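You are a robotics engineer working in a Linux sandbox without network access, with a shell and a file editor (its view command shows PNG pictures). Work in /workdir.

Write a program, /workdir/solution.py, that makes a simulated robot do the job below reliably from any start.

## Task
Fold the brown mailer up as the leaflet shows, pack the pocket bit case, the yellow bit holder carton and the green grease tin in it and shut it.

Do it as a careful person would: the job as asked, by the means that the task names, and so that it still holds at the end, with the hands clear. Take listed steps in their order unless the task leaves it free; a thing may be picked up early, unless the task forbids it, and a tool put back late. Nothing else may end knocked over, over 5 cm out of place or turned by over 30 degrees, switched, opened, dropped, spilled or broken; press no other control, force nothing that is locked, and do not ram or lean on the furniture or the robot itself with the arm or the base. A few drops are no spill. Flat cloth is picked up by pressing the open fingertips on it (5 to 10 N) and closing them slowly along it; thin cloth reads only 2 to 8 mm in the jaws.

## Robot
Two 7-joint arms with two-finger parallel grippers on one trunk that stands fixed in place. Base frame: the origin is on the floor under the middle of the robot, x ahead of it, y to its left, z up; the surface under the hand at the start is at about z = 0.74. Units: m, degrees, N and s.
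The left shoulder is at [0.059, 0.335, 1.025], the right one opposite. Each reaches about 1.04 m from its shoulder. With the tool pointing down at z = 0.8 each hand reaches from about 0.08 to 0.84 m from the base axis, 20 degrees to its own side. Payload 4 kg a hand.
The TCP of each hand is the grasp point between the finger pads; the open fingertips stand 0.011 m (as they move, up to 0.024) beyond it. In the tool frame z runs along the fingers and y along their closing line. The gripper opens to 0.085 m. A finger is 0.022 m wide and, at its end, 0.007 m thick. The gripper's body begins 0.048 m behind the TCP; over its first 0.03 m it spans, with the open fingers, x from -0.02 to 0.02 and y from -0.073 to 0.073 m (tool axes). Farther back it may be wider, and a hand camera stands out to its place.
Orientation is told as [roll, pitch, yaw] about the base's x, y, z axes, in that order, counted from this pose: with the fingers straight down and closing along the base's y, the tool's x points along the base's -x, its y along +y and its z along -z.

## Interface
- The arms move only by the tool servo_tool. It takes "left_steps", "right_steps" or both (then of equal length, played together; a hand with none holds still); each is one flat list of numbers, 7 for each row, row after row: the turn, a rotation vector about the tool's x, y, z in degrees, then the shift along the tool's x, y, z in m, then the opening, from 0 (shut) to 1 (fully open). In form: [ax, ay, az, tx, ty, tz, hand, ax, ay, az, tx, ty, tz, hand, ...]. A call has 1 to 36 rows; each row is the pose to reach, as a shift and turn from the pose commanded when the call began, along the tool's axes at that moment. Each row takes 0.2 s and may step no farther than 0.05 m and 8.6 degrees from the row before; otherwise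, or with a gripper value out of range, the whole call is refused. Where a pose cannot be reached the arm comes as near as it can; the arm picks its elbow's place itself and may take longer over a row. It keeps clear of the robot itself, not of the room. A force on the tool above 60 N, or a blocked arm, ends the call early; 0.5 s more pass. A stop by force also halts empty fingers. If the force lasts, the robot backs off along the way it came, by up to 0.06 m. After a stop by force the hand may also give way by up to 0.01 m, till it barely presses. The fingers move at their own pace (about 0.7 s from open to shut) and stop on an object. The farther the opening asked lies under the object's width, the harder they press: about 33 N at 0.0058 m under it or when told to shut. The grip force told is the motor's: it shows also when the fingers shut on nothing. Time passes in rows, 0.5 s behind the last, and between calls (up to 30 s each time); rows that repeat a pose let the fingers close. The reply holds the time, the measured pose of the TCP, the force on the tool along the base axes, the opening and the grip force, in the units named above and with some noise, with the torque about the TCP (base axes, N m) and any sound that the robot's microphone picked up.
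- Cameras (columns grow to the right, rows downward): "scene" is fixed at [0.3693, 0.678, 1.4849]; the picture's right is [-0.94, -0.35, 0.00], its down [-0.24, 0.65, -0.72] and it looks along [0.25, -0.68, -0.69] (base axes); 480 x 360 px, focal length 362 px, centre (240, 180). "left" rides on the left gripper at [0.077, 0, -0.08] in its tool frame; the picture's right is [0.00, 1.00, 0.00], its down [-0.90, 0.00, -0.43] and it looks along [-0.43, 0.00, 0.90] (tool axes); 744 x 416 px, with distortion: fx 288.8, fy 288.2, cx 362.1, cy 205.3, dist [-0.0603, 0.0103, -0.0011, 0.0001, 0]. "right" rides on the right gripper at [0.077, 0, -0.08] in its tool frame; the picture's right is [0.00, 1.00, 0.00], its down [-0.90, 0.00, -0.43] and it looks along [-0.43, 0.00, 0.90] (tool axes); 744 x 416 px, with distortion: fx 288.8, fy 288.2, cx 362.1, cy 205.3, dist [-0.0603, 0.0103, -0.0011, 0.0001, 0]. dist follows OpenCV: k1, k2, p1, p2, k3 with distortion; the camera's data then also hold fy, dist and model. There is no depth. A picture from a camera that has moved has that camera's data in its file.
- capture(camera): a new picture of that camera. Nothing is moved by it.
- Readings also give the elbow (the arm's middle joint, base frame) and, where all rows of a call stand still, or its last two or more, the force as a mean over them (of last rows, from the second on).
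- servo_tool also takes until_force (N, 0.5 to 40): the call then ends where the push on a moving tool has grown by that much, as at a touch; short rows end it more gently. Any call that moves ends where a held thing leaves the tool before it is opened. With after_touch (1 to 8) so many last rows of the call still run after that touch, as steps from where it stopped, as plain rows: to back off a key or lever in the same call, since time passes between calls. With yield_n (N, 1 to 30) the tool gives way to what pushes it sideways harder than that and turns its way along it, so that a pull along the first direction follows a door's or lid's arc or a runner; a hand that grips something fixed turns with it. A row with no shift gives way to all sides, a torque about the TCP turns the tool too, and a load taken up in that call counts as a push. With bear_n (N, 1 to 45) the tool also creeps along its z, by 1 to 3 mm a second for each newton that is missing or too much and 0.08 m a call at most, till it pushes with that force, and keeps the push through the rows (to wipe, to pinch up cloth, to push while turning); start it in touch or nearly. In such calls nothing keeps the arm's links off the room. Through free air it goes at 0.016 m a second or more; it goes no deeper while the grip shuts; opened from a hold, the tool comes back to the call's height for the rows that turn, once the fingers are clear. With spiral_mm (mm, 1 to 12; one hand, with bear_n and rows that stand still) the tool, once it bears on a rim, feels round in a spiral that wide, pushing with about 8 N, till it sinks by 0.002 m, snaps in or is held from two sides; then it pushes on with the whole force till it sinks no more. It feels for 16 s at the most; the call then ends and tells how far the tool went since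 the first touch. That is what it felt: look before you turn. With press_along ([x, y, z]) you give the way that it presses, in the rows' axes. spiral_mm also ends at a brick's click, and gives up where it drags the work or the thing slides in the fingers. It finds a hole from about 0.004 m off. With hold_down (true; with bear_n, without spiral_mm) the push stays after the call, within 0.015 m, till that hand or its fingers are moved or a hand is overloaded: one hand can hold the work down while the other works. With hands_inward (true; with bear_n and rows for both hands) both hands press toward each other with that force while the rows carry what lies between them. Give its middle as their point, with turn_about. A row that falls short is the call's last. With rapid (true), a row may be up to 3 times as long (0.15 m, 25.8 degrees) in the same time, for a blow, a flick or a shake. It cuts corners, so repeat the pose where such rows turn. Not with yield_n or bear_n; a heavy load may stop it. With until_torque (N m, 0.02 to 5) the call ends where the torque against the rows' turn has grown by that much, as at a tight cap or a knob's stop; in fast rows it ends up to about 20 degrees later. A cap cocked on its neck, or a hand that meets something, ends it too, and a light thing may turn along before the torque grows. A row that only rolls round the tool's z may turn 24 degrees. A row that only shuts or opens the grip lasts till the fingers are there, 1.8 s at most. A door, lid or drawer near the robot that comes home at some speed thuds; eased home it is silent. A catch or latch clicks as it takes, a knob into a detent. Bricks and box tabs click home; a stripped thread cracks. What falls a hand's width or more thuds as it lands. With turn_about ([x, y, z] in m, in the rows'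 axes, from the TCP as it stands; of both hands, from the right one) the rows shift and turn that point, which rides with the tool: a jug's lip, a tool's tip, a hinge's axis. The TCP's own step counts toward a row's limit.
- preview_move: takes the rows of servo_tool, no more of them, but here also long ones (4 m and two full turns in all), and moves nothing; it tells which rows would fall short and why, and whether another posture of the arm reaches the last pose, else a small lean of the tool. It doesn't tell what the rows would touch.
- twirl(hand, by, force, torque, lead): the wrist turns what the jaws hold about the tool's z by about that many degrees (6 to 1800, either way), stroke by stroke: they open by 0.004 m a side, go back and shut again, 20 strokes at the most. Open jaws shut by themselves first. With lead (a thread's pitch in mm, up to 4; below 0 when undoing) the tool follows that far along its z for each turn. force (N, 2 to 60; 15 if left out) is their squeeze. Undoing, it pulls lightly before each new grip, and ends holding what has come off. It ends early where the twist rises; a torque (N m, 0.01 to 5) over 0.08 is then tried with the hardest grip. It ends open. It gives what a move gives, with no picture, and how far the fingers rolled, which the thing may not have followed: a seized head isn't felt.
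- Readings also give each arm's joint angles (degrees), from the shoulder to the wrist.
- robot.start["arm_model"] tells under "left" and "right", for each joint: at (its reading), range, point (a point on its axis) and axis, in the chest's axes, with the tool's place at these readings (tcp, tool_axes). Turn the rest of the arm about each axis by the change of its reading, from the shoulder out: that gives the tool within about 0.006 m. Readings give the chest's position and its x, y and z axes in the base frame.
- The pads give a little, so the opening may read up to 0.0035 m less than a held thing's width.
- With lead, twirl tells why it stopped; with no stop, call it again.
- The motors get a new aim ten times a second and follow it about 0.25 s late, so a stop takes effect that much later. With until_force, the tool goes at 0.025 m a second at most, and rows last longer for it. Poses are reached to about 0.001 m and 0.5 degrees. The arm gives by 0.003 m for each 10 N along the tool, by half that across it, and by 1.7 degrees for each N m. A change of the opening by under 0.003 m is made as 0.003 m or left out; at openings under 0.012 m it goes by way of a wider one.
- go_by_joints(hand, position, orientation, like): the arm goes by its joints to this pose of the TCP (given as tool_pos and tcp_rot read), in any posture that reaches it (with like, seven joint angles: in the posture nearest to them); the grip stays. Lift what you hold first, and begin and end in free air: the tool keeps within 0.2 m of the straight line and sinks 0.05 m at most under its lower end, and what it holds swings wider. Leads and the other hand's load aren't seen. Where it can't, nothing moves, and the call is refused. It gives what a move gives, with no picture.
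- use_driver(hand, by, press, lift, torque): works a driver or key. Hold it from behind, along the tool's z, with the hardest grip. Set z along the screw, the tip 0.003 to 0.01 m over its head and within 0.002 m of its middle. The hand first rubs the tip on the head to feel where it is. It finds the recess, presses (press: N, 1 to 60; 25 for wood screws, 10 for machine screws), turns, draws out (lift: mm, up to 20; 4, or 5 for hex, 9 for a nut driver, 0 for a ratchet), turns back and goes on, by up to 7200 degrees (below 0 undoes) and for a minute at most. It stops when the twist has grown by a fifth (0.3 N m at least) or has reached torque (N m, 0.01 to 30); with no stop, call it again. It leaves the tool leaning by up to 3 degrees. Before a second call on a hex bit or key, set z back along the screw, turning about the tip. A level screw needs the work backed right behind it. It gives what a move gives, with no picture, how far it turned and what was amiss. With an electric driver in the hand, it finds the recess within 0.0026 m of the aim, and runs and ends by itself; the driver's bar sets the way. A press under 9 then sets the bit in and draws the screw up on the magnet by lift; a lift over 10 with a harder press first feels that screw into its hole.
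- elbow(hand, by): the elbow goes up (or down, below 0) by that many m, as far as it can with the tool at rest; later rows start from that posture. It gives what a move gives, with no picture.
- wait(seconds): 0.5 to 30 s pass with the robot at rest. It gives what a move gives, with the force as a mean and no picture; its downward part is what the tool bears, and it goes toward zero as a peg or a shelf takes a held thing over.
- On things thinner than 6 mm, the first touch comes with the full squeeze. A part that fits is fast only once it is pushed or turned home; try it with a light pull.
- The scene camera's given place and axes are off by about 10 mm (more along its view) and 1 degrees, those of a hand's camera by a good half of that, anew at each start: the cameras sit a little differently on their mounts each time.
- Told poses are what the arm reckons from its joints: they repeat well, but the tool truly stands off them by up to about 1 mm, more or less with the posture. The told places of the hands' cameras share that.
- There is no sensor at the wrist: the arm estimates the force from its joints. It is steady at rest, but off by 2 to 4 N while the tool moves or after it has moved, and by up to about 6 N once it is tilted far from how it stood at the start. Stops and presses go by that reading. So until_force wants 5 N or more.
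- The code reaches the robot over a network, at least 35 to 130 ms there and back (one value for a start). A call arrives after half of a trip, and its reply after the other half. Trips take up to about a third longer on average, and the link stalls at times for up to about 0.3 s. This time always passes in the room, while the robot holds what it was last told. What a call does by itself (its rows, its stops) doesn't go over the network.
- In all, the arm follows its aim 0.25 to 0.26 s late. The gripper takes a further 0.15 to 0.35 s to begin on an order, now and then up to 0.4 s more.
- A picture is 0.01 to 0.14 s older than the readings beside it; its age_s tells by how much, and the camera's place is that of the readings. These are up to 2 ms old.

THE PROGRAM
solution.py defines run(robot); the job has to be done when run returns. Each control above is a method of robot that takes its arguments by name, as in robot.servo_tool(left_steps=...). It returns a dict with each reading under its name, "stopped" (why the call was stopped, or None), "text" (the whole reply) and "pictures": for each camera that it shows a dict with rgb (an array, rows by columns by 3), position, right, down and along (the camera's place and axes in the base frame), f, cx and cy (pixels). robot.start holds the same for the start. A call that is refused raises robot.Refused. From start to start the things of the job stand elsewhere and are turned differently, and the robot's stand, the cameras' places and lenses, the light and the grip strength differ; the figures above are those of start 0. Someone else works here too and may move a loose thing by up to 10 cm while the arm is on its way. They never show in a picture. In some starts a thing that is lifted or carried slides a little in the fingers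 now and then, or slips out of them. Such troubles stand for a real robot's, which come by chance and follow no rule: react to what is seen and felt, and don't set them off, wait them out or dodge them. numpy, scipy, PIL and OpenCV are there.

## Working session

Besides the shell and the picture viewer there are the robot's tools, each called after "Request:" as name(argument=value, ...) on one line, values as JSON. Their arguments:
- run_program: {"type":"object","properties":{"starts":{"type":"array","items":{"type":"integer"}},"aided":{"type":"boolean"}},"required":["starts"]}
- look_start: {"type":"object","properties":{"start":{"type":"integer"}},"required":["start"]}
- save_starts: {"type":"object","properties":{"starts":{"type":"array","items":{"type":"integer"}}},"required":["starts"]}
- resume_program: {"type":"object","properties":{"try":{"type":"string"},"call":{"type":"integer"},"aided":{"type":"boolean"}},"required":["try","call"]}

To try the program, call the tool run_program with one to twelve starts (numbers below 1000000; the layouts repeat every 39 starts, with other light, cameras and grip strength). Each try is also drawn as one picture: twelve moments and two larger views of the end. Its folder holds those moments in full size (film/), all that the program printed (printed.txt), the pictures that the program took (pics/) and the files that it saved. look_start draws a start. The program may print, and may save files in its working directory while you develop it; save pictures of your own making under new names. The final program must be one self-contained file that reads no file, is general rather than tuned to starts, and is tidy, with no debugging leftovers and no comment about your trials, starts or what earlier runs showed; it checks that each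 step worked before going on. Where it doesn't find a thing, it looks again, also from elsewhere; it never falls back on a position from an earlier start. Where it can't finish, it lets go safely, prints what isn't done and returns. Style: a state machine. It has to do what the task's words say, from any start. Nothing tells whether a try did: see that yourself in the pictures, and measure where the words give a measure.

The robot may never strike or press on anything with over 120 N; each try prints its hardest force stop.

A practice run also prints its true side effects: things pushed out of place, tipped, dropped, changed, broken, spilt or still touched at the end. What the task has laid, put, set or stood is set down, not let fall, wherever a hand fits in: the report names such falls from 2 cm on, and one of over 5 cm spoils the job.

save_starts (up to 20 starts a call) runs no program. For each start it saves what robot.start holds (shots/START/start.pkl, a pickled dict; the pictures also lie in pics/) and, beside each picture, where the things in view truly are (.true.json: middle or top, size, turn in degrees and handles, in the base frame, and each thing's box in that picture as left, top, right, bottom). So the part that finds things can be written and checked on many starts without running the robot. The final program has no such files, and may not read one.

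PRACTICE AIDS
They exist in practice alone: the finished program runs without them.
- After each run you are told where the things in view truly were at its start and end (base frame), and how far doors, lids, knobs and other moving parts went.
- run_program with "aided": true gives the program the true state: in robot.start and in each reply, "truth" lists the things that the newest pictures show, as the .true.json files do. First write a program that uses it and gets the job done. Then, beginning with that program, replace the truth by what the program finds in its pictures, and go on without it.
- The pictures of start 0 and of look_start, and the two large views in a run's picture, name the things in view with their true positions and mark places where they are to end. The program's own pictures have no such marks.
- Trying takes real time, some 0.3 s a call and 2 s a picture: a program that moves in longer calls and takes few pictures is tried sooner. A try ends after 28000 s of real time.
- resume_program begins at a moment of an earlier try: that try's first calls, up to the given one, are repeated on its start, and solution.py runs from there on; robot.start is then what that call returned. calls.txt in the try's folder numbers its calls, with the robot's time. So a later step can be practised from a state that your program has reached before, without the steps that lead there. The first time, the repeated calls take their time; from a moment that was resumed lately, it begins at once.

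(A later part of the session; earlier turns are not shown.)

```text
truly, parts that move: brown mailer right inner wall turns from 90 (shut) to 0 (open) degrees: -0 at the start, -0 to 29.1 on the way, 13.7 at the end; brown mailer right wall top turns from 90 (shut) to 0 (open) degrees: -0 at the start, -0.7 to 13.8 on the way, 0.4 at the end; brown mailer right outer wall turns from 90 (shut) to 0 (open) degrees: -0 at the start, -0 to 15.7 on the way, 1.2 at the end; brown mailer right back ear turns from 90 (shut) to 0 (open) degrees: 0 at the start, -3 to 141.7 on the way, 81.8 at the end; brown mailer left front ear turns from 90 (shut) to 0 (open) degrees: -0 at the start, -55.8 to 149.3 on the way, 83.8 at the end; brown mailer front wall turns from 90 (shut) to 0 (open) degrees: 0 at the start, -1.7 to 154.1 on the way, 88.4 at the end; brown mailer right front ear turns from 90 (shut) to 0 (open) degrees: -0 at the start, -55.8 to 147.9 on the way, 82.5 at the end; brown mailer right lid wing turns from 90 (shut) to 0 (open) degrees: 0 at the start, 0 to 0 on the way, 0 at the end
lift_flaps: the right side flap has not come off the table
lift_flaps: the right side flap has not come off the table
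lift_flaps: the right side flap has not come off the table
lift_flaps: the right side flap has not come off the table
Not done: lift flaps and the steps after it.

start 219: the program ran to its end; ended at 739 s after 395 calls; force stops 0; side effects: none; picture: runs/061_start219/film.png
truly, at the start (base frame, m): brown mailer middle [0.568, 0.092, 0.741], turned -74.0 degrees; pocket bit case middle [0.564, 0.428, 0.748], turned -127.0 degrees; brown mailer inside top [0.571, 0.093, 0.743], turned -74.0 degrees; yellow bit holder carton middle [0.621, -0.258, 0.748], turned 114.0 degrees; green grease tin middle [0.713, -0.138, 0.748], turned -170.0 degrees; brown mailer left inner wall middle [0.516, 0.276, 0.741], turned to -0.0 degrees (shut 90.0, open 0.0); brown mailer left wall top middle [0.524, 0.246, 0.741], turned to -0.0 degrees (shut 90.0, open 0.0); brown mailer left outer wall middle [0.533, 0.214, 0.741], turned to -0.0 degrees (shut 90.0, open 0.0); brown mailer right front ear middle [0.523, -0.043, 0.741], turned to -0.0 degrees (shut 90.0, open 0.0); brown mailer left back ear middle [0.612, 0.226, 0.741], turned to 0.0 degrees (shut 90.0, open 0.0); brown mailer right inner wall middle [0.619, -0.092, 0.741], turned to -0.0 degrees (shut 90.0, open 0.0); brown mailer right wall top middle [0.611, -0.062, 0.741], turned to -0.0 degrees (shut 90.0, open 0.0); brown mailer right outer wall middle [0.602, -0.031, 0.741], turned to -0.0 degrees (shut 90.0, open 0.0); brown mailer left front ear middle [0.46, 0.183, 0.741], turned to -0.0 degrees (shut 90.0, open 0.0); brown mailer left lid wing middle [0.692, 0.239, 0.741], turned to 0.0 degrees (shut 90.0, open 0.0); brown mailer right back ear middle [0.675, 0.0, 0.741], turned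 to 0.0 degrees (shut 90.0, open 0.0)
truly, at the end (base frame, m): brown mailer middle [0.543, 0.01, 0.741], turned -92.0 degrees; pocket bit case middle [0.538, 0.032, 0.751], turned -92.0 degrees; brown mailer inside top [0.547, 0.01, 0.743], turned -92.0 degrees; yellow bit holder carton middle [0.537, 0.008, 0.768], turned 89.0 degrees; green grease tin middle [0.536, -0.042, 0.751], turned -175.0 degrees; brown mailer right wall top middle [0.539, -0.085, 0.799], turned to 92.4 degrees (shut 90.0, open 0.0); brown mailer left wall top middle [0.547, 0.105, 0.799], turned to 93.2 degrees (shut 90.0, open 0.0); brown mailer right outer wall middle [0.539, -0.089, 0.771], turned to 89.5 degrees (shut 90.0, open 0.0); brown mailer left outer wall middle [0.547, 0.108, 0.771], turned to 89.5 degrees (shut 90.0, open 0.0); brown mailer right inner wall middle [0.54, -0.081, 0.771], turned to 86.9 degrees (shut 90.0, open 0.0); brown mailer right lid wing middle [0.541, -0.075, 0.776], turned to 94.5 degrees (shut 90.0, open 0.0); brown mailer left lid wing middle [0.548, 0.095, 0.776], turned to 93.5 degrees (shut 90.0, open 0.0); brown mailer left inner wall middle [0.547, 0.101, 0.771], turned to 86.1 degrees (shut 90.0, open 0.0); brown mailer right back ear middle [0.568, -0.086, 0.769], turned to 89.5 degrees (shut 90.0, open 0.0); brown mailer lid middle [0.544, 0.01, 0.797], turned to 91.4 degrees (shut 90.0, open 0.0); brown mailer front wall middle [0.491, 0.012, 0.77], turned to 89.2 degrees (shut 90.0, open 0.0)
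truly, parts that move: brown mailer left inner wall turns from 90 (shut) to 0 (open) degrees: -0 at the start, -0 to 109.6 on the way, 86.1 at the end; brown mailer left wall top turns from 90 (shut) to 0 (open) degrees: -0 at the start, -0 to 95.1 on the way, 93.2 at the end; brown mailer left outer wall turns from 90 (shut) to 0 (open) degrees: -0 at the start, -0 to 90.4 on the way, 89.5 at the end; brown mailer right front ear turns from 90 (shut) to 0 (open) degrees: -0 at the start, -68.7 to 151.6 on the way, 89.4 at the end; brown mailer left back ear turns from 90 (shut) to 0 (open) degrees: 0 at the start, -1.2 to 141.9 on the way, 89.5 at the end; brown mailer right inner wall turns from 90 (shut) to 0 (open) degrees: -0 at the start, -0 to 109 on the way, 86.9 at the end; brown mailer right wall top turns from 90 (shut) to 0 (open) degrees: -0 at the start, -0.7 to 98.7 on the way, 92.4 at the end; brown mailer right outer wall turns from 90 (shut) to 0 (open) degrees: -0 at the start, -0 to 90.4 on the way, 89.5 at the end
The mailer is folded, packed and shut.

start 221: the program ran to its end; ended at 719 s after 405 calls; force stops 0; side effects: none; picture: runs/061_start221/film.png
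truly, at the start (base frame, m): brown mailer middle [0.5, 0.03, 0.741], turned -88.0 degrees; pocket bit case middle [0.667, 0.373, 0.748], turned -52.0 degrees; brown mailer inside top [0.504, 0.03, 0.743], turned -88.0 degrees; yellow bit holder carton middle [0.664, -0.362, 0.748], turned 24.0 degrees; green grease tin middle [0.552, -0.239, 0.748], turned 79.0 degrees; brown mailer left outer wall middle [0.497, 0.158, 0.741], turned to -0.0 degrees (shut 90.0, open 0.0); brown mailer left wall top middle [0.496, 0.19, 0.741], turned to -0.0 degrees (shut 90.0, open 0.0); brown mailer left inner wall middle [0.495, 0.221, 0.741], turned to -0.0 degrees (shut 90.0, open 0.0); brown mailer left back ear middle [0.576, 0.15, 0.741], turned to 0.0 degrees (shut 90.0, open 0.0); brown mailer left front ear middle [0.418, 0.145, 0.741], turned to -0.0 degrees (shut 90.0, open 0.0); brown mailer left lid wing middle [0.657, 0.142, 0.741], turned to 0.0 degrees (shut 90.0, open 0.0); brown mailer back wall middle [0.581, 0.032, 0.741], turned to -0.0 degrees (shut 90.0, open 0.0); brown mailer front wall middle [0.42, 0.028, 0.741], turned to -0.0 degrees (shut 90.0, open 0.0); brown mailer lid middle [0.659, 0.034, 0.741], turned to -0.0 degrees (shut 90.0, open 0.0); brown mailer right front ear middle [0.424, -0.089, 0.741], turned to -0.0 degrees (shut 90.0, open 0.0); brown mailer right inner wall middle [0.505, -0.161, 0.741], turned to 0.0 degrees (shut 90.0, open 0.0)
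truly, at the end (base frame, m): brown mailer middle [0.498, 0.009, 0.741], turned -91.0 degrees; pocket bit case middle [0.493, 0.035, 0.751], turned -90.0 degrees; brown mailer inside top [0.502, 0.009, 0.743], turned -91.0 degrees; yellow bit holder carton middle [0.492, 0.009, 0.768], turned 91.0 degrees; green grease tin middle [0.493, -0.038, 0.751], turned 78.0 degrees; brown mailer right wall top middle [0.496, -0.086, 0.799], turned to 92.0 degrees (shut 90.0, open 0.0); brown mailer left wall top middle [0.5, 0.105, 0.799], turned to 93.3 degrees (shut 90.0, open 0.0); brown mailer right outer wall middle [0.496, -0.089, 0.771], turned to 89.5 degrees (shut 90.0, open 0.0); brown mailer left outer wall middle [0.5, 0.108, 0.771], turned to 89.5 degrees (shut 90.0, open 0.0); brown mailer right lid wing middle [0.498, -0.076, 0.776], turned to 93.4 degrees (shut 90.0, open 0.0); brown mailer right inner wall middle [0.496, -0.082, 0.771], turned to 87.3 degrees (shut 90.0, open 0.0); brown mailer left lid wing middle [0.501, 0.095, 0.776], turned to 93.0 degrees (shut 90.0, open 0.0); brown mailer left inner wall middle [0.5, 0.101, 0.771], turned to 86.0 degrees (shut 90.0, open 0.0); brown mailer right back ear middle [0.525, -0.086, 0.769], turned to 89.5 degrees (shut 90.0, open 0.0); brown mailer lid middle [0.499, 0.009, 0.797], turned to 91.4 degrees (shut 90.0, open 0.0); brown mailer front wall middle [0.446, 0.011, 0.77], turned to 89.2 degrees (shut 90.0, open 0.0)
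truly, parts that move: brown mailer left outer wall turns from 90 (shut) to 0 (open) degrees: -0 at the start, -0 to 90.4 on the way, 89.5 at the end; brown mailer left wall top turns from 90 (shut) to 0 (open) degrees: -0 at the start, -0 to 98.8 on the way, 93.3 at the end; brown mailer left inner wall turns from 90 (shut) to 0 (open) degrees: -0 at the start, -0 to 109.9 on the way, 86 at the end; brown mailer left back ear turns from 90 (shut) to 0 (open) degrees: 0 at the start, -1.2 to 140.9 on the way, 89.4 at the end; brown mailer left front ear turns from 90 (shut) to 0 (open) degrees: -0 at the start, -58.5 to 149.8 on the way, 89.4 at the end; brown mailer left lid wing turns from 90 (shut) to 0 (open) degrees: 0 at the start, 0 to 172 on the way, 93 at the end; brown mailer back wall turns from 90 (shut) to 0 (open) degrees: -0 at the start, -0.7 to 91.8 on the way, 91.2 at the end; brown mailer front wall turns from 90 (shut) to 0 (open) degrees: -0 at the start, -1.9 to 155 on the way, 89.2 at the end
pack: stopped in row 12 (left hand): the held thing left the tool; the commanded pose is now the measured one
The mailer is folded, packed and shut.

start 223: the program ran to its end; ended at 661 s after 364 calls; force stops 0; side effects: none; picture: runs/061_start223/film.png
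truly, at the start (base frame, m): brown mailer middle [0.601, 0.041, 0.741], turned -55.0 degrees; pocket bit case middle [0.747, 0.391, 0.748], turned 105.0 degrees; brown mailer inside top [0.604, 0.043, 0.743], turned -55.0 degrees; yellow bit holder carton middle [0.621, -0.302, 0.748], turned -37.0 degrees; green grease tin middle [0.738, -0.249, 0.748], turned 107.0 degrees; brown mailer left inner wall middle [0.491, 0.197, 0.741], turned to -0.0 degrees (shut 90.0, open 0.0); brown mailer left wall top middle [0.509, 0.172, 0.741], turned to -0.0 degrees (shut 90.0, open 0.0); brown mailer left outer wall middle [0.528, 0.145, 0.741], turned to -0.0 degrees (shut 90.0, open 0.0); brown mailer left back ear middle [0.598, 0.182, 0.741], turned to 0.0 degrees (shut 90.0, open 0.0); brown mailer left front ear middle [0.469, 0.091, 0.741], turned to -0.0 degrees (shut 90.0, open 0.0); brown mailer left lid wing middle [0.669, 0.221, 0.741], turned to 0.0 degrees (shut 90.0, open 0.0); brown mailer right front ear middle [0.604, -0.101, 0.741], turned to -0.0 degrees (shut 90.0, open 0.0); brown mailer front wall middle [0.535, -0.005, 0.741], turned to 0.0 degrees (shut 90.0, open 0.0); brown mailer back wall middle [0.667, 0.087, 0.741], turned to -0.0 degrees (shut 90.0, open 0.0); brown mailer lid middle [0.731, 0.133, 0.741], turned to -0.0 degrees (shut 90.0, open 0.0); brown mailer right outer wall middle [0.674, -0.063, 0.741], turned to -0.0 degrees (shut 90.0, open 0.0)
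truly, at the end (base frame, m): brown mailer middle [0.54, 0.008, 0.741], turned -92.0 degrees; pocket bit case middle [0.535, 0.034, 0.751], turned 89.0 degrees; brown mailer inside top [0.544, 0.007, 0.743], turned -92.0 degrees; yellow bit holder carton middle [0.536, 0.008, 0.768], turned -90.0 degrees; green grease tin middle [0.534, -0.039, 0.751], turned 101.0 degrees; brown mailer right wall top middle [0.537, -0.088, 0.799], turned to 93.6 degrees (shut 90.0, open 0.0); brown mailer left wall top middle [0.544, 0.103, 0.799], turned to 93.7 degrees (shut 90.0, open 0.0); brown mailer right outer wall middle [0.537, -0.091, 0.771], turned to 89.5 degrees (shut 90.0, open 0.0); brown mailer left outer wall middle [0.544, 0.106, 0.771], turned to 89.5 degrees (shut 90.0, open 0.0); brown mailer right lid wing middle [0.538, -0.078, 0.776], turned to 94.2 degrees (shut 90.0, open 0.0); brown mailer right inner wall middle [0.537, -0.084, 0.771], turned to 85.6 degrees (shut 90.0, open 0.0); brown mailer left lid wing middle [0.544, 0.093, 0.776], turned to 93.1 degrees (shut 90.0, open 0.0); brown mailer left inner wall middle [0.543, 0.099, 0.771], turned to 85.6 degrees (shut 90.0, open 0.0); brown mailer right back ear middle [0.566, -0.088, 0.769], turned to 89.5 degrees (shut 90.0, open 0.0); brown mailer lid middle [0.541, 0.008, 0.797], turned to 91.3 degrees (shut 90.0, open 0.0); brown mailer front wall middle [0.488, 0.009, 0.77], turned to 89.1 degrees (shut 90.0, open 0.0)
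truly, parts that move: brown mailer left inner wall turns from 90 (shut) to 0 (open) degrees: -0 at the start, -0 to 109.4 on the way, 85.6 at the end; brown mailer left wall top turns from 90 (shut) to 0 (open) degrees: -0 at the start, -0.1 to 98.9 on the way, 93.7 at the end; brown mailer left outer wall turns from 90 (shut) to 0 (open) degrees: -0 at the start, -0 to 90.4 on the way, 89.5 at the end; brown mailer left back ear turns from 90 (shut) to 0 (open) degrees: 0 at the start, -1.2 to 139.7 on the way, 89.4 at the end; brown mailer left front ear turns from 90 (shut) to 0 (open) degrees: -0 at the start, -50.4 to 146.7 on the way, 89.4 at the end; brown mailer left lid wing turns from 90 (shut) to 0 (open) degrees: 0 at the start, -0.7 to 172 on the way, 93.1 at the end; brown mailer right front ear turns from 90 (shut) to 0 (open) degrees: -0 at the start, -50.4 to 148.1 on the way, 89.4 at the end; brown mailer front wall turns from 90 (shut) to 0 (open) degrees: 0 at the start, -1.8 to 152.5 on the way, 89.1 at the end
The mailer is folded, packed and shut.

start 224: the program ran to its end; ended at 754 s after 405 calls; force stops 0; side effects: none; picture: runs/061_start224/film.png
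truly, at the start (base frame, m): brown mailer middle [0.5, -0.129, 0.741], turned -92.0 degrees; pocket bit case middle [0.476, 0.257, 0.748], turned 87.0 degrees; brown mailer inside top [0.504, -0.129, 0.743], turned -92.0 degrees; yellow bit holder carton middle [0.688, -0.422, 0.748], turned -46.0 degrees; green grease tin middle [0.592, -0.36, 0.748], turned -177.0 degrees; brown mailer left front ear middle [0.425, -0.009, 0.741], turned to -0.0 degrees (shut 90.0, open 0.0); brown mailer left wall top middle [0.505, 0.031, 0.741], turned to -0.0 degrees (shut 90.0, open 0.0); brown mailer left inner wall middle [0.507, 0.062, 0.741], turned to -0.0 degrees (shut 90.0, open 0.0); brown mailer left outer wall middle [0.504, -0.002, 0.741], turned to -0.0 degrees (shut 90.0, open 0.0); brown mailer right inner wall middle [0.493, -0.32, 0.741], turned to 0.0 degrees (shut 90.0, open 0.0); brown mailer right wall top middle [0.494, -0.289, 0.741], turned to -0.0 degrees (shut 90.0, open 0.0); brown mailer front wall middle [0.419, -0.126, 0.741], turned to -0.0 degrees (shut 90.0, open 0.0); orange stubby screwdriver middle [0.529, -0.605, 0.753], turned 7.0 degrees; brown mailer right outer wall middle [0.495, -0.257, 0.741], turned to -0.0 degrees (shut 90.0, open 0.0); brown mailer left back ear middle [0.583, -0.015, 0.741], turned to 0.0 degrees (shut 90.0, open 0.0); brown mailer right front ear middle [0.416, -0.244, 0.741], turned to -0.0 degrees (shut 90.0, open 0.0)
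truly, at the end (base frame, m): brown mailer middle [0.507, -0.007, 0.741], turned -91.0 degrees; pocket bit case middle [0.501, 0.013, 0.751], turned 90.0 degrees; brown mailer inside top [0.511, -0.007, 0.743], turned -91.0 degrees; yellow bit holder carton middle [0.499, -0.013, 0.768], turned -90.0 degrees; green grease tin middle [0.5, -0.06, 0.751], turned -177.0 degrees; brown mailer right wall top middle [0.506, -0.103, 0.799], turned to 92.1 degrees (shut 90.0, open 0.0); brown mailer left wall top middle [0.509, 0.088, 0.799], turned to 93.7 degrees (shut 90.0, open 0.0); brown mailer right outer wall middle [0.506, -0.106, 0.771], turned to 89.5 degrees (shut 90.0, open 0.0); brown mailer left outer wall middle [0.509, 0.091, 0.771], turned to 89.5 degrees (shut 90.0, open 0.0); brown mailer right lid wing middle [0.507, -0.093, 0.776], turned to 93.4 degrees (shut 90.0, open 0.0); brown mailer right inner wall middle [0.506, -0.099, 0.771], turned to 87.1 degrees (shut 90.0, open 0.0); brown mailer left lid wing middle [0.51, 0.078, 0.776], turned to 93.7 degrees (shut 90.0, open 0.0); brown mailer left inner wall middle [0.509, 0.084, 0.771], turned to 85.6 degrees (shut 90.0, open 0.0); brown mailer right back ear middle [0.534, -0.103, 0.769], turned to 89.5 degrees (shut 90.0, open 0.0); brown mailer lid middle [0.508, -0.007, 0.797], turned to 91.4 degrees (shut 90.0, open 0.0); brown mailer front wall middle [0.455, -0.007, 0.77], turned to 89.2 degrees (shut 90.0, open 0.0)
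truly, parts that move: brown mailer left front ear turns from 90 (shut) to 0 (open) degrees: -0 at the start, -68 to 150.2 on the way, 89.4 at the end; brown mailer left wall top turns from 90 (shut) to 0 (open) degrees: -0 at the start, -0.1 to 98.8 on the way, 93.7 at the end; brown mailer left inner wall turns from 90 (shut) to 0 (open) degrees: -0 at the start, -0 to 109.8 on the way, 85.6 at the end; brown mailer left outer wall turns from 90 (shut) to 0 (open) degrees: -0 at the start, -0 to 90.4 on the way, 89.5 at the end; brown mailer right inner wall turns from 90 (shut) to 0 (open) degrees: 0 at the start, 0 to 110 on the way, 87.1 at the end; brown mailer right wall top turns from 90 (shut) to 0 (open) degrees: -0 at the start, -0.6 to 98.7 on the way, 92.1 at the end; brown mailer front wall turns from 90 (shut) to 0 (open) degrees: -0 at the start, -1.6 to 157.8 on the way, 89.2 at the end; brown mailer right outer wall turns from 90 (shut) to 0 (open) degrees: -0 at the start, -0 to 90.4 on the way, 89.5 at the end
pack: stopped in row 17 (right hand): the held thing left the tool; the commanded pose is now the measured one
The mailer is folded, packed and shut.

start 225: the program ran to its end; ended at 678 s after 380 calls; force stops 0; side effects: none; picture: runs/061_start225/film.png
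truly, at the start (base frame, m): brown mailer middle [0.564, -0.047, 0.741], turned -103.0 degrees; pocket bit case middle [0.574, 0.229, 0.748], turned 47.0 degrees; brown mailer inside top [0.567, -0.047, 0.743], turned -103.0 degrees; yellow bit holder carton middle [0.579, -0.354, 0.748], turned -136.0 degrees; green grease tin middle [0.797, -0.341, 0.748], turned -44.0 degrees; brown mailer left front ear middle [0.512, 0.085, 0.741], turned to -0.0 degrees (shut 90.0, open 0.0); brown mailer left wall top middle [0.599, 0.109, 0.741], turned to -0.0 degrees (shut 90.0, open 0.0); brown mailer left inner wall middle [0.606, 0.14, 0.741], turned to -0.0 degrees (shut 90.0, open 0.0); brown mailer left outer wall middle [0.592, 0.078, 0.741], turned to -0.0 degrees (shut 90.0, open 0.0); brown mailer right inner wall middle [0.521, -0.233, 0.741], turned to -0.0 degrees (shut 90.0, open 0.0); brown mailer right wall top middle [0.528, -0.202, 0.741], turned to -0.0 degrees (shut 90.0, open 0.0); brown mailer left back ear middle [0.667, 0.051, 0.741], turned to 0.0 degrees (shut 90.0, open 0.0); brown mailer front wall middle [0.485, -0.029, 0.741], turned to 0.0 degrees (shut 90.0, open 0.0); brown mailer right outer wall middle [0.536, -0.171, 0.741], turned to -0.0 degrees (shut 90.0, open 0.0); brown mailer right front ear middle [0.461, -0.144, 0.741], turned to -0.0 degrees (shut 90.0, open 0.0); brown mailer right back ear middle [0.615, -0.178, 0.741], turned to 0.0 degrees (shut 90.0, open 0.0)
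truly, at the end (base frame, m): brown mailer middle [0.506, 0.006, 0.741], turned -94.0 degrees; pocket bit case middle [0.502, 0.031, 0.751], turned 86.0 degrees; brown mailer inside top [0.51, 0.006, 0.743], turned -94.0 degrees; yellow bit holder carton middle [0.501, 0.009, 0.768], turned -93.0 degrees; green grease tin middle [0.5, -0.042, 0.751], turned -53.0 degrees; brown mailer right wall top middle [0.499, -0.089, 0.799], turned to 92.3 degrees (shut 90.0, open 0.0); brown mailer left wall top middle [0.513, 0.101, 0.799], turned to 92.8 degrees (shut 90.0, open 0.0); brown mailer right outer wall middle [0.499, -0.092, 0.771], turned to 89.5 degrees (shut 90.0, open 0.0); brown mailer left outer wall middle [0.513, 0.105, 0.771], turned to 89.5 degrees (shut 90.0, open 0.0); brown mailer right lid wing middle [0.501, -0.079, 0.776], turned to 93.5 degrees (shut 90.0, open 0.0); brown mailer right inner wall middle [0.5, -0.085, 0.771], turned to 87.0 degrees (shut 90.0, open 0.0); brown mailer left lid wing middle [0.513, 0.092, 0.776], turned to 93.5 degrees (shut 90.0, open 0.0); brown mailer left inner wall middle [0.513, 0.098, 0.771], turned to 86.5 degrees (shut 90.0, open 0.0); brown mailer right back ear middle [0.528, -0.09, 0.769], turned to 89.5 degrees (shut 90.0, open 0.0); brown mailer lid middle [0.507, 0.006, 0.797], turned to 91.4 degrees (shut 90.0, open 0.0); brown mailer front wall middle [0.454, 0.01, 0.77], turned to 89.2 degrees (shut 90.0, open 0.0)
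truly, parts that move: brown mailer left front ear turns from 90 (shut) to 0 (open) degrees: -0 at the start, -37.7 to 151.6 on the way, 89.4 at the end; brown mailer left wall top turns from 90 (shut) to 0 (open) degrees: -0 at the start, -0.1 to 99 on the way, 92.8 at the end; brown mailer left inner wall turns from 90 (shut) to 0 (open) degrees: -0 at the start, -0 to 109.9 on the way, 86.5 at the end; brown mailer left outer wall turns from 90 (shut) to 0 (open) degrees: -0 at the start, -0 to 90.4 on the way, 89.5 at the end; brown mailer right inner wall turns from 90 (shut) to 0 (open) degrees: -0 at the start, -0 to 109.6 on the way, 87 at the end; brown mailer right wall top turns from 90 (shut) to 0 (open) degrees: -0 at the start, -0.6 to 98.7 on the way, 92.3 at the end; brown mailer left back ear turns from 90 (shut) to 0 (open) degrees: 0 at the start, -1.2 to 140.9 on the way, 89.4 at the end; brown mailer front wall turns from 90 (shut) to 0 (open) degrees: 0 at the start, -1.9 to 149.2 on the way, 89.2 at the end
The mailer is folded, packed and shut.

start 227: the program ran to its end; ended at 678 s after 364 calls; force stops 0; side effects: none; picture: runs/061_start227/film.png
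truly, at the start (base frame, m): brown mailer middle [0.519, 0.031, 0.741], turned -114.0 degrees; pocket bit case middle [0.554, 0.34, 0.748], turned -179.0 degrees; brown mailer inside top [0.523, 0.029, 0.743], turned -114.0 degrees; yellow bit holder carton middle [0.686, -0.237, 0.748], turned -132.0 degrees; green grease tin middle [0.785, -0.255, 0.748], turned -2.0 degrees; brown mailer left front ear middle [0.495, 0.17, 0.741], turned to -0.0 degrees (shut 90.0, open 0.0); brown mailer right inner wall middle [0.441, -0.144, 0.741], turned to -0.0 degrees (shut 90.0, open 0.0); brown mailer right back ear middle [0.544, -0.109, 0.741], turned to 0.0 degrees (shut 90.0, open 0.0); brown mailer right wall top middle [0.454, -0.115, 0.741], turned to -0.0 degrees (shut 90.0, open 0.0); brown mailer left inner wall middle [0.597, 0.205, 0.741], turned to -0.0 degrees (shut 90.0, open 0.0); brown mailer left wall top middle [0.584, 0.177, 0.741], turned to -0.0 degrees (shut 90.0, open 0.0); brown mailer right outer wall middle [0.467, -0.086, 0.741], turned to -0.0 degrees (shut 90.0, open 0.0); brown mailer left outer wall middle [0.571, 0.147, 0.741], turned to -0.0 degrees (shut 90.0, open 0.0); brown mailer right lid wing middle [0.621, -0.133, 0.741], turned to 0.0 degrees (shut 90.0, open 0.0); brown mailer front wall middle [0.446, 0.063, 0.741], turned to 0.0 degrees (shut 90.0, open 0.0); brown mailer right front ear middle [0.399, -0.045, 0.741], turned to -0.0 degrees (shut 90.0, open 0.0)
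truly, at the end (base frame, m): brown mailer middle [0.506, 0.006, 0.741], turned -93.0 degrees; pocket bit case middle [0.501, 0.033, 0.751], turned -90.0 degrees; brown mailer inside top [0.51, 0.006, 0.743], turned -93.0 degrees; yellow bit holder carton middle [0.502, 0.009, 0.768], turned -91.0 degrees; green grease tin middle [0.5, -0.04, 0.751], turned -9.0 degrees; brown mailer right wall top middle [0.501, -0.089, 0.799], turned to 92.7 degrees (shut 90.0, open 0.0); brown mailer left wall top middle [0.511, 0.102, 0.799], turned to 93.4 degrees (shut 90.0, open 0.0); brown mailer right outer wall middle [0.501, -0.092, 0.771], turned to 89.5 degrees (shut 90.0, open 0.0); brown mailer left outer wall middle [0.511, 0.105, 0.771], turned to 89.5 degrees (shut 90.0, open 0.0); brown mailer right lid wing middle [0.503, -0.079, 0.776], turned to 93.6 degrees (shut 90.0, open 0.0); brown mailer right inner wall middle [0.501, -0.085, 0.771], turned to 86.6 degrees (shut 90.0, open 0.0); brown mailer left lid wing middle [0.512, 0.092, 0.776], turned to 93.4 degrees (shut 90.0, open 0.0); brown mailer left inner wall middle [0.511, 0.098, 0.771], turned to 85.9 degrees (shut 90.0, open 0.0); brown mailer right back ear middle [0.53, -0.09, 0.769], turned to 89.5 degrees (shut 90.0, open 0.0); brown mailer lid middle [0.507, 0.006, 0.797], turned to 91.4 degrees (shut 90.0, open 0.0); brown mailer front wall middle [0.454, 0.009, 0.77], turned to 89.2 degrees (shut 90.0, open 0.0)
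truly, parts that move: brown mailer left front ear turns from 90 (shut) to 0 (open) degrees: -0 at the start, -70.7 to 147.4 on the way, 89.4 at the end; brown mailer right inner wall turns from 90 (shut) to 0 (open) degrees: -0 at the start, -0 to 109.9 on the way, 86.6 at the end; brown mailer right back ear turns from 90 (shut) to 0 (open) degrees: 0 at the start, -3.3 to 143 on the way, 89.5 at the end; brown mailer right wall top turns from 90 (shut) to 0 (open) degrees: -0 at the start, -0.7 to 99.1 on the way, 92.7 at the end; brown mailer left inner wall turns from 90 (shut) to 0 (open) degrees: -0 at the start, -0 to 110.2 on the way, 85.9 at the end; brown mailer left wall top turns from 90 (shut) to 0 (open) degrees: -0 at the start, -0.1 to 95.8 on the way, 93.4 at the end; brown mailer right outer wall turns from 90 (shut) to 0 (open) degrees: -0 at the start, -0 to 90.4 on the way, 89.5 at the end; brown mailer left outer wall turns from 90 (shut) to 0 (open) degrees: -0 at the start, -0 to 90.4 on the way, 89.5 at the end
The mailer is folded, packed and shut.

start 228: the program ran to its end; ended at 676 s after 366 calls; force stops 0; side effects: none; picture: runs/061_start228/film.png
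truly, at the start (base frame, m): brown mailer middle [0.539, 0.001, 0.741], turned -91.0 degrees; pocket bit case middle [0.474, 0.387, 0.748], turned 57.0 degrees; brown mailer inside top [0.543, 0.001, 0.743], turned -91.0 degrees; yellow bit holder carton middle [0.748, -0.261, 0.748], turned -99.0 degrees; green grease tin middle [0.495, -0.348, 0.748], turned 132.0 degrees; brown mailer left outer wall middle [0.542, 0.128, 0.741], turned to -0.0 degrees (shut 90.0, open 0.0); brown mailer left wall top middle [0.542, 0.161, 0.741], turned to -0.0 degrees (shut 90.0, open 0.0); brown mailer left inner wall middle [0.543, 0.192, 0.741], turned to -0.0 degrees (shut 90.0, open 0.0); brown mailer left front ear middle [0.463, 0.12, 0.741], turned to -0.0 degrees (shut 90.0, open 0.0); brown mailer right inner wall middle [0.536, -0.191, 0.741], turned to -0.0 degrees (shut 90.0, open 0.0); brown mailer left back ear middle [0.621, 0.117, 0.741], turned to 0.0 degrees (shut 90.0, open 0.0); brown mailer right wall top middle [0.536, -0.159, 0.741], turned to -0.0 degrees (shut 90.0, open 0.0); brown mailer right outer wall middle [0.537, -0.127, 0.741], turned to -0.0 degrees (shut 90.0, open 0.0); brown mailer right front ear middle [0.458, -0.115, 0.741], turned to -0.0 degrees (shut 90.0, open 0.0); brown mailer front wall middle [0.459, 0.002, 0.741], turned to 0.0 degrees (shut 90.0, open 0.0); brown mailer back wall middle [0.62, -0.001, 0.741], turned to -0.0 degrees (shut 90.0, open 0.0)
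truly, at the end (base frame, m): brown mailer middle [0.508, 0.008, 0.741], turned -92.0 degrees; pocket bit case middle [0.503, 0.034, 0.751], turned 89.0 degrees; brown mailer inside top [0.512, 0.007, 0.743], turned -92.0 degrees; yellow bit holder carton middle [0.502, 0.008, 0.768], turned -91.0 degrees; green grease tin middle [0.501, -0.039, 0.751], turned 132.0 degrees; brown mailer right wall top middle [0.504, -0.087, 0.799], turned to 93.0 degrees (shut 90.0, open 0.0); brown mailer left wall top middle [0.512, 0.103, 0.799], turned to 93.8 degrees (shut 90.0, open 0.0); brown mailer right outer wall middle [0.504, -0.091, 0.771], turned to 89.5 degrees (shut 90.0, open 0.0); brown mailer left outer wall middle [0.512, 0.106, 0.771], turned to 89.5 degrees (shut 90.0, open 0.0); brown mailer right lid wing middle [0.505, -0.078, 0.776], turned to 92.9 degrees (shut 90.0, open 0.0); brown mailer right inner wall middle [0.504, -0.084, 0.771], turned to 86.3 degrees (shut 90.0, open 0.0); brown mailer left lid wing middle [0.512, 0.093, 0.776], turned to 93.1 degrees (shut 90.0, open 0.0); brown mailer left inner wall middle [0.511, 0.099, 0.771], turned to 85.4 degrees (shut 90.0, open 0.0); brown mailer right back ear middle [0.532, -0.089, 0.769], turned to 89.5 degrees (shut 90.0, open 0.0); brown mailer lid middle [0.508, 0.008, 0.797], turned to 91.3 degrees (shut 90.0, open 0.0); brown mailer front wall middle [0.456, 0.01, 0.77], turned to 89.2 degrees (shut 90.0, open 0.0)
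truly, parts that move: brown mailer left outer wall turns from 90 (shut) to 0 (open) degrees: -0 at the start, -0 to 90.4 on the way, 89.5 at the end; brown mailer left wall top turns from 90 (shut) to 0 (open) degrees: -0 at the start, -0.1 to 98.9 on the way, 93.8 at the end; brown mailer left inner wall turns from 90 (shut) to 0 (open) degrees: -0 at the start, -0 to 100.9 on the way, 85.4 at the end; brown mailer left front ear turns from 90 (shut) to 0 (open) degrees: -0 at the start, -69.3 to 145.7 on the way, 89.4 at the end; brown mailer right inner wall turns from 90 (shut) to 0 (open) degrees: -0 at the start, -0 to 109.8 on the way, 86.3 at the end; brown mailer left back ear turns from 90 (shut) to 0 (open) degrees: 0 at the start, -1.3 to 139.1 on the way, 89.4 at the end; brown mailer right wall top turns from 90 (shut) to 0 (open) degrees: -0 at the start, -0.6 to 96.3 on the way, 93 at the end; brown mailer right outer wall turns from 90 (shut) to 0 (open) degrees: -0 at the start, -0 to 90.4 on the way, 89.5 at the end
The mailer is folded, packed and shut.

start 229: the program ran to its end; ended at 727 s after 401 calls; force stops 0; side effects: none; picture: runs/061_start229/film.png
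truly, at the start (base frame, m): brown mailer middle [0.572, -0.106, 0.741], turned -56.0 degrees; pocket bit case middle [0.502, 0.328, 0.748], turned -112.0 degrees; brown mailer inside top [0.575, -0.104, 0.743], turned -56.0 degrees; yellow bit holder carton middle [0.596, -0.344, 0.748], turned 123.0 degrees; green grease tin middle [0.779, -0.251, 0.748], turned 56.0 degrees; brown mailer left back ear middle [0.571, 0.035, 0.741], turned to 0.0 degrees (shut 90.0, open 0.0); brown mailer left inner wall middle [0.464, 0.052, 0.741], turned to -0.0 degrees (shut 90.0, open 0.0); brown mailer left wall top middle [0.482, 0.026, 0.741], turned to -0.0 degrees (shut 90.0, open 0.0); brown mailer left outer wall middle [0.5, -0.001, 0.741], turned to -0.0 degrees (shut 90.0, open 0.0); brown mailer left lid wing middle [0.643, 0.073, 0.741], turned to 0.0 degrees (shut 90.0, open 0.0); brown mailer right front ear middle [0.573, -0.248, 0.741], turned to -0.0 degrees (shut 90.0, open 0.0); brown mailer left front ear middle [0.441, -0.054, 0.741], turned to -0.0 degrees (shut 90.0, open 0.0); brown mailer front wall middle [0.506, -0.151, 0.741], turned to 0.0 degrees (shut 90.0, open 0.0); brown mailer back wall middle [0.639, -0.061, 0.741], turned to -0.0 degrees (shut 90.0, open 0.0); brown mailer lid middle [0.704, -0.017, 0.741], turned to -0.0 degrees (shut 90.0, open 0.0); brown mailer right outer wall middle [0.644, -0.212, 0.741], turned to -0.0 degrees (shut 90.0, open 0.0)
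truly, at the end (base frame, m): brown mailer middle [0.503, -0.007, 0.741], turned -92.0 degrees; pocket bit case middle [0.497, 0.017, 0.751], turned -90.0 degrees; brown mailer inside top [0.507, -0.007, 0.743], turned -92.0 degrees; yellow bit holder carton middle [0.497, -0.009, 0.768], turned 90.0 degrees; green grease tin middle [0.497, -0.057, 0.751], turned 54.0 degrees; brown mailer right wall top middle [0.5, -0.102, 0.799], turned to 92.4 degrees (shut 90.0, open 0.0); brown mailer left wall top middle [0.506, 0.089, 0.799], turned to 93.2 degrees (shut 90.0, open 0.0); brown mailer right outer wall middle [0.5, -0.105, 0.771], turned to 89.5 degrees (shut 90.0, open 0.0); brown mailer left outer wall middle [0.506, 0.092, 0.771], turned to 89.5 degrees (shut 90.0, open 0.0); brown mailer right lid wing middle [0.502, -0.092, 0.776], turned to 93.3 degrees (shut 90.0, open 0.0); brown mailer right inner wall middle [0.501, -0.098, 0.771], turned to 86.9 degrees (shut 90.0, open 0.0); brown mailer left lid wing middle [0.506, 0.079, 0.776], turned to 93.0 degrees (shut 90.0, open 0.0); brown mailer left inner wall middle [0.505, 0.085, 0.771], turned to 86.1 degrees (shut 90.0, open 0.0); brown mailer right back ear middle [0.529, -0.102, 0.769], turned to 89.5 degrees (shut 90.0, open 0.0); brown mailer lid middle [0.503, -0.007, 0.797], turned to 91.3 degrees (shut 90.0, open 0.0); brown mailer front wall middle [0.451, -0.005, 0.77], turned to 89.2 degrees (shut 90.0, open 0.0)
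truly, parts that move: brown mailer left back ear turns from 90 (shut) to 0 (open) degrees: 0 at the start, -1.2 to 139.8 on the way, 89.5 at the end; brown mailer left inner wall turns from 90 (shut) to 0 (open) degrees: -0 at the start, -0 to 109.6 on the way, 86.1 at the end; brown mailer left wall top turns from 90 (shut) to 0 (open) degrees: -0 at the start, -0.1 to 97.4 on the way, 93.2 at the end; brown mailer left outer wall turns from 90 (shut) to 0 (open) degrees: -0 at the start, -0 to 90.4 on the way, 89.5 at the end; brown mailer left lid wing turns from 90 (shut) to 0 (open) degrees: 0 at the start, 0 to 172 on the way, 93 at the end; brown mailer right front ear turns from 90 (shut) to 0 (open) degrees: -0 at the start, -48 to 152.2 on the way, 89.4 at the end; brown mailer left front ear turns from 90 (shut) to 0 (open) degrees: -0 at the start, -48 to 149.9 on the way, 89.4 at the end; brown mailer front wall turns from 90 (shut) to 0 (open) degrees: 0 at the start, -1.9 to 151.8 on the way, 89.2 at the end
The mailer is folded, packed and shut.

start 230: the program ran to its end; ended at 809 s after 444 calls; force stops 0; side effects: none; picture: runs/061_start230/film.png
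truly, at the start (base frame, m): brown mailer middle [0.584, 0.04, 0.741], turned -53.0 degrees; pocket bit case middle [0.59, 0.293, 0.748], turned -69.0 degrees; brown mailer inside top [0.587, 0.042, 0.743], turned -53.0 degrees; yellow bit holder carton middle [0.502, -0.297, 0.748], turned -148.0 degrees; green grease tin middle [0.631, -0.256, 0.748], turned 112.0 degrees; brown mailer left inner wall middle [0.469, 0.193, 0.741], turned to -0.0 degrees (shut 90.0, open 0.0); brown mailer left wall top middle [0.488, 0.168, 0.741], turned to -0.0 degrees (shut 90.0, open 0.0); brown mailer left outer wall middle [0.507, 0.142, 0.741], turned to -0.0 degrees (shut 90.0, open 0.0); brown mailer left back ear middle [0.576, 0.181, 0.741], turned to 0.0 degrees (shut 90.0, open 0.0); brown mailer right front ear middle [0.591, -0.101, 0.741], turned to -0.0 degrees (shut 90.0, open 0.0); brown mailer left front ear middle [0.45, 0.086, 0.741], turned to -0.0 degrees (shut 90.0, open 0.0); brown mailer left lid wing middle [0.646, 0.222, 0.741], turned to 0.0 degrees (shut 90.0, open 0.0); brown mailer front wall middle [0.52, -0.008, 0.741], turned to 0.0 degrees (shut 90.0, open 0.0); brown mailer back wall middle [0.648, 0.089, 0.741], turned to -0.0 degrees (shut 90.0, open 0.0); brown mailer right outer wall middle [0.66, -0.062, 0.741], turned to -0.0 degrees (shut 90.0, open 0.0); brown mailer right wall top middle [0.68, -0.088, 0.741], turned to -0.0 degrees (shut 90.0, open 0.0)
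truly, at the end (base frame, m): brown mailer middle [0.507, -0.002, 0.741], turned -90.0 degrees; pocket bit case middle [0.5, 0.025, 0.751], turned -89.0 degrees; brown mailer inside top [0.511, -0.002, 0.743], turned -90.0 degrees; yellow bit holder carton middle [0.502, -0.001, 0.768], turned -89.0 degrees; green grease tin middle [0.502, -0.049, 0.751], turned 114.0 degrees; brown mailer right wall top middle [0.506, -0.097, 0.799], turned to 93.6 degrees (shut 90.0, open 0.0); brown mailer left wall top middle [0.508, 0.093, 0.799], turned to 93.8 degrees (shut 90.0, open 0.0); brown mailer right outer wall middle [0.506, -0.1, 0.771], turned to 89.5 degrees (shut 90.0, open 0.0); brown mailer left outer wall middle [0.508, 0.097, 0.771], turned to 89.5 degrees (shut 90.0, open 0.0); brown mailer right lid wing middle [0.508, -0.088, 0.776], turned to 92.8 degrees (shut 90.0, open 0.0); brown mailer right inner wall middle [0.506, -0.093, 0.771], turned to 85.7 degrees (shut 90.0, open 0.0); brown mailer left lid wing middle [0.509, 0.084, 0.776], turned to 93.7 degrees (shut 90.0, open 0.0); brown mailer left inner wall middle [0.508, 0.089, 0.771], turned to 85.5 degrees (shut 90.0, open 0.0); brown mailer right back ear middle [0.535, -0.097, 0.769], turned to 89.5 degrees (shut 90.0, open 0.0); brown mailer lid middle [0.507, -0.002, 0.797], turned to 91.5 degrees (shut 90.0, open 0.0); brown mailer front wall middle [0.455, -0.002, 0.77], turned to 89.3 degrees (shut 90.0, open 0.0)
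truly, parts that move: brown mailer left inner wall turns from 90 (shut) to 0 (open) degrees: -0 at the start, -0 to 103.7 on the way, 85.5 at the end; brown mailer left wall top turns from 90 (shut) to 0 (open) degrees: -0 at the start, -0.1 to 97.8 on the way, 93.8 at the end; brown mailer left outer wall turns from 90 (shut) to 0 (open) degrees: -0 at the start, -0 to 90.4 on the way, 89.5 at the end; brown mailer left back ear turns from 90 (shut) to 0 (open) degrees: 0 at the start, -1.2 to 139.2 on the way, 89.4 at the end; brown mailer right front ear turns from 90 (shut) to 0 (open) degrees: -0 at the start, -68.2 to 145.5 on the way, 89.4 at the end; brown mailer left front ear turns from 90 (shut) to 0 (open) degrees: -0 at the start, -68.2 to 148.7 on the way, 89.4 at the end; brown mailer left lid wing turns from 90 (shut) to 0 (open) degrees: 0 at the start, 0 to 172 on the way, 93.7 at the end; brown mailer front wall turns from 90 (shut) to 0 (open) degrees: 0 at the start, -1.8 to 157.9 on the way, 89.3 at the end
make_room: the yellow bit holder carton does not lie still
The mailer is folded, packed and shut.
```

```bash
cd /workdir && wc -l solution.py && cp solution.py dev/solution_061.py && ls runs/061_start218 runs/061_start218/film && ls runs/061_start218/pics | tail -20 && tail -50 runs/061_start218/calls.txt | cut -c1-220
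```

```text
1231 solution.py
runs/061_start218:
calls.txt
film
film.png
pics
printed.txt
solution.py

runs/061_start218/film:
00_0s.png
01_21s.png
02_50s.png
03_69s.png
04_94s.png
05_121s.png
06_157s.png
07_189s.png
08_238s.png
09_281s.png
10_351s.png
11_411s.png
166_right.json
166_right.png
180_left.json
180_left.png
185_right.json
185_right.png
192_right.json
192_right.png
205_left.json
205_left.png
210_right.json
210_right.png
217_right.json
217_right.png
230_left.json
230_left.png
235_right.json
235_right.png
242_right.json
242_right.png
166 327.0 s servo_tool
167 329.3 s servo_tool
168 332.1 s go_by_joints
169 333.4 s servo_tool
170 335.1 s servo_tool
171 335.2 s capture
172 338.2 s servo_tool
173 339.8 s servo_tool
174 341.7 s servo_tool
175 343.3 s servo_tool
176 343.5 s capture
177 345.9 s servo_tool
178 350.6 s servo_tool
179 352.4 s servo_tool
180 353.5 s servo_tool
181 355.3 s servo_tool
182 355.5 s capture
183 356.8 s servo_tool
184 358.1 s servo_tool
185 358.9 s servo_tool
186 361.0 s go_by_joints
187 362.4 s servo_tool
188 364.4 s servo_tool
189 365.6 s servo_tool
190 368.1 s servo_tool
191 370.9 s go_by_joints
192 372.3 s servo_tool
193 373.9 s servo_tool
194 374.1 s capture
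195 377.1 s servo_tool
196 378.7 s servo_tool
197 380.6 s servo_tool
198 382.2 s servo_tool
199 382.4 s capture
200 384.8 s servo_tool
201 389.4 s servo_tool
202 391.3 s servo_tool
203 392.3 s servo_tool
204 394.3 s servo_tool
205 394.5 s capture
206 395.9 s servo_tool
207 397.1 s servo_tool
208 397.9 s servo_tool
209 400.0 s go_by_joints
210 401.3 s servo_tool
211 403.1 s servo_tool
212 404.4 s servo_tool
213 406.8 s servo_tool
214 409.6 s go_by_joints
215 410.9 s servo_tool
```

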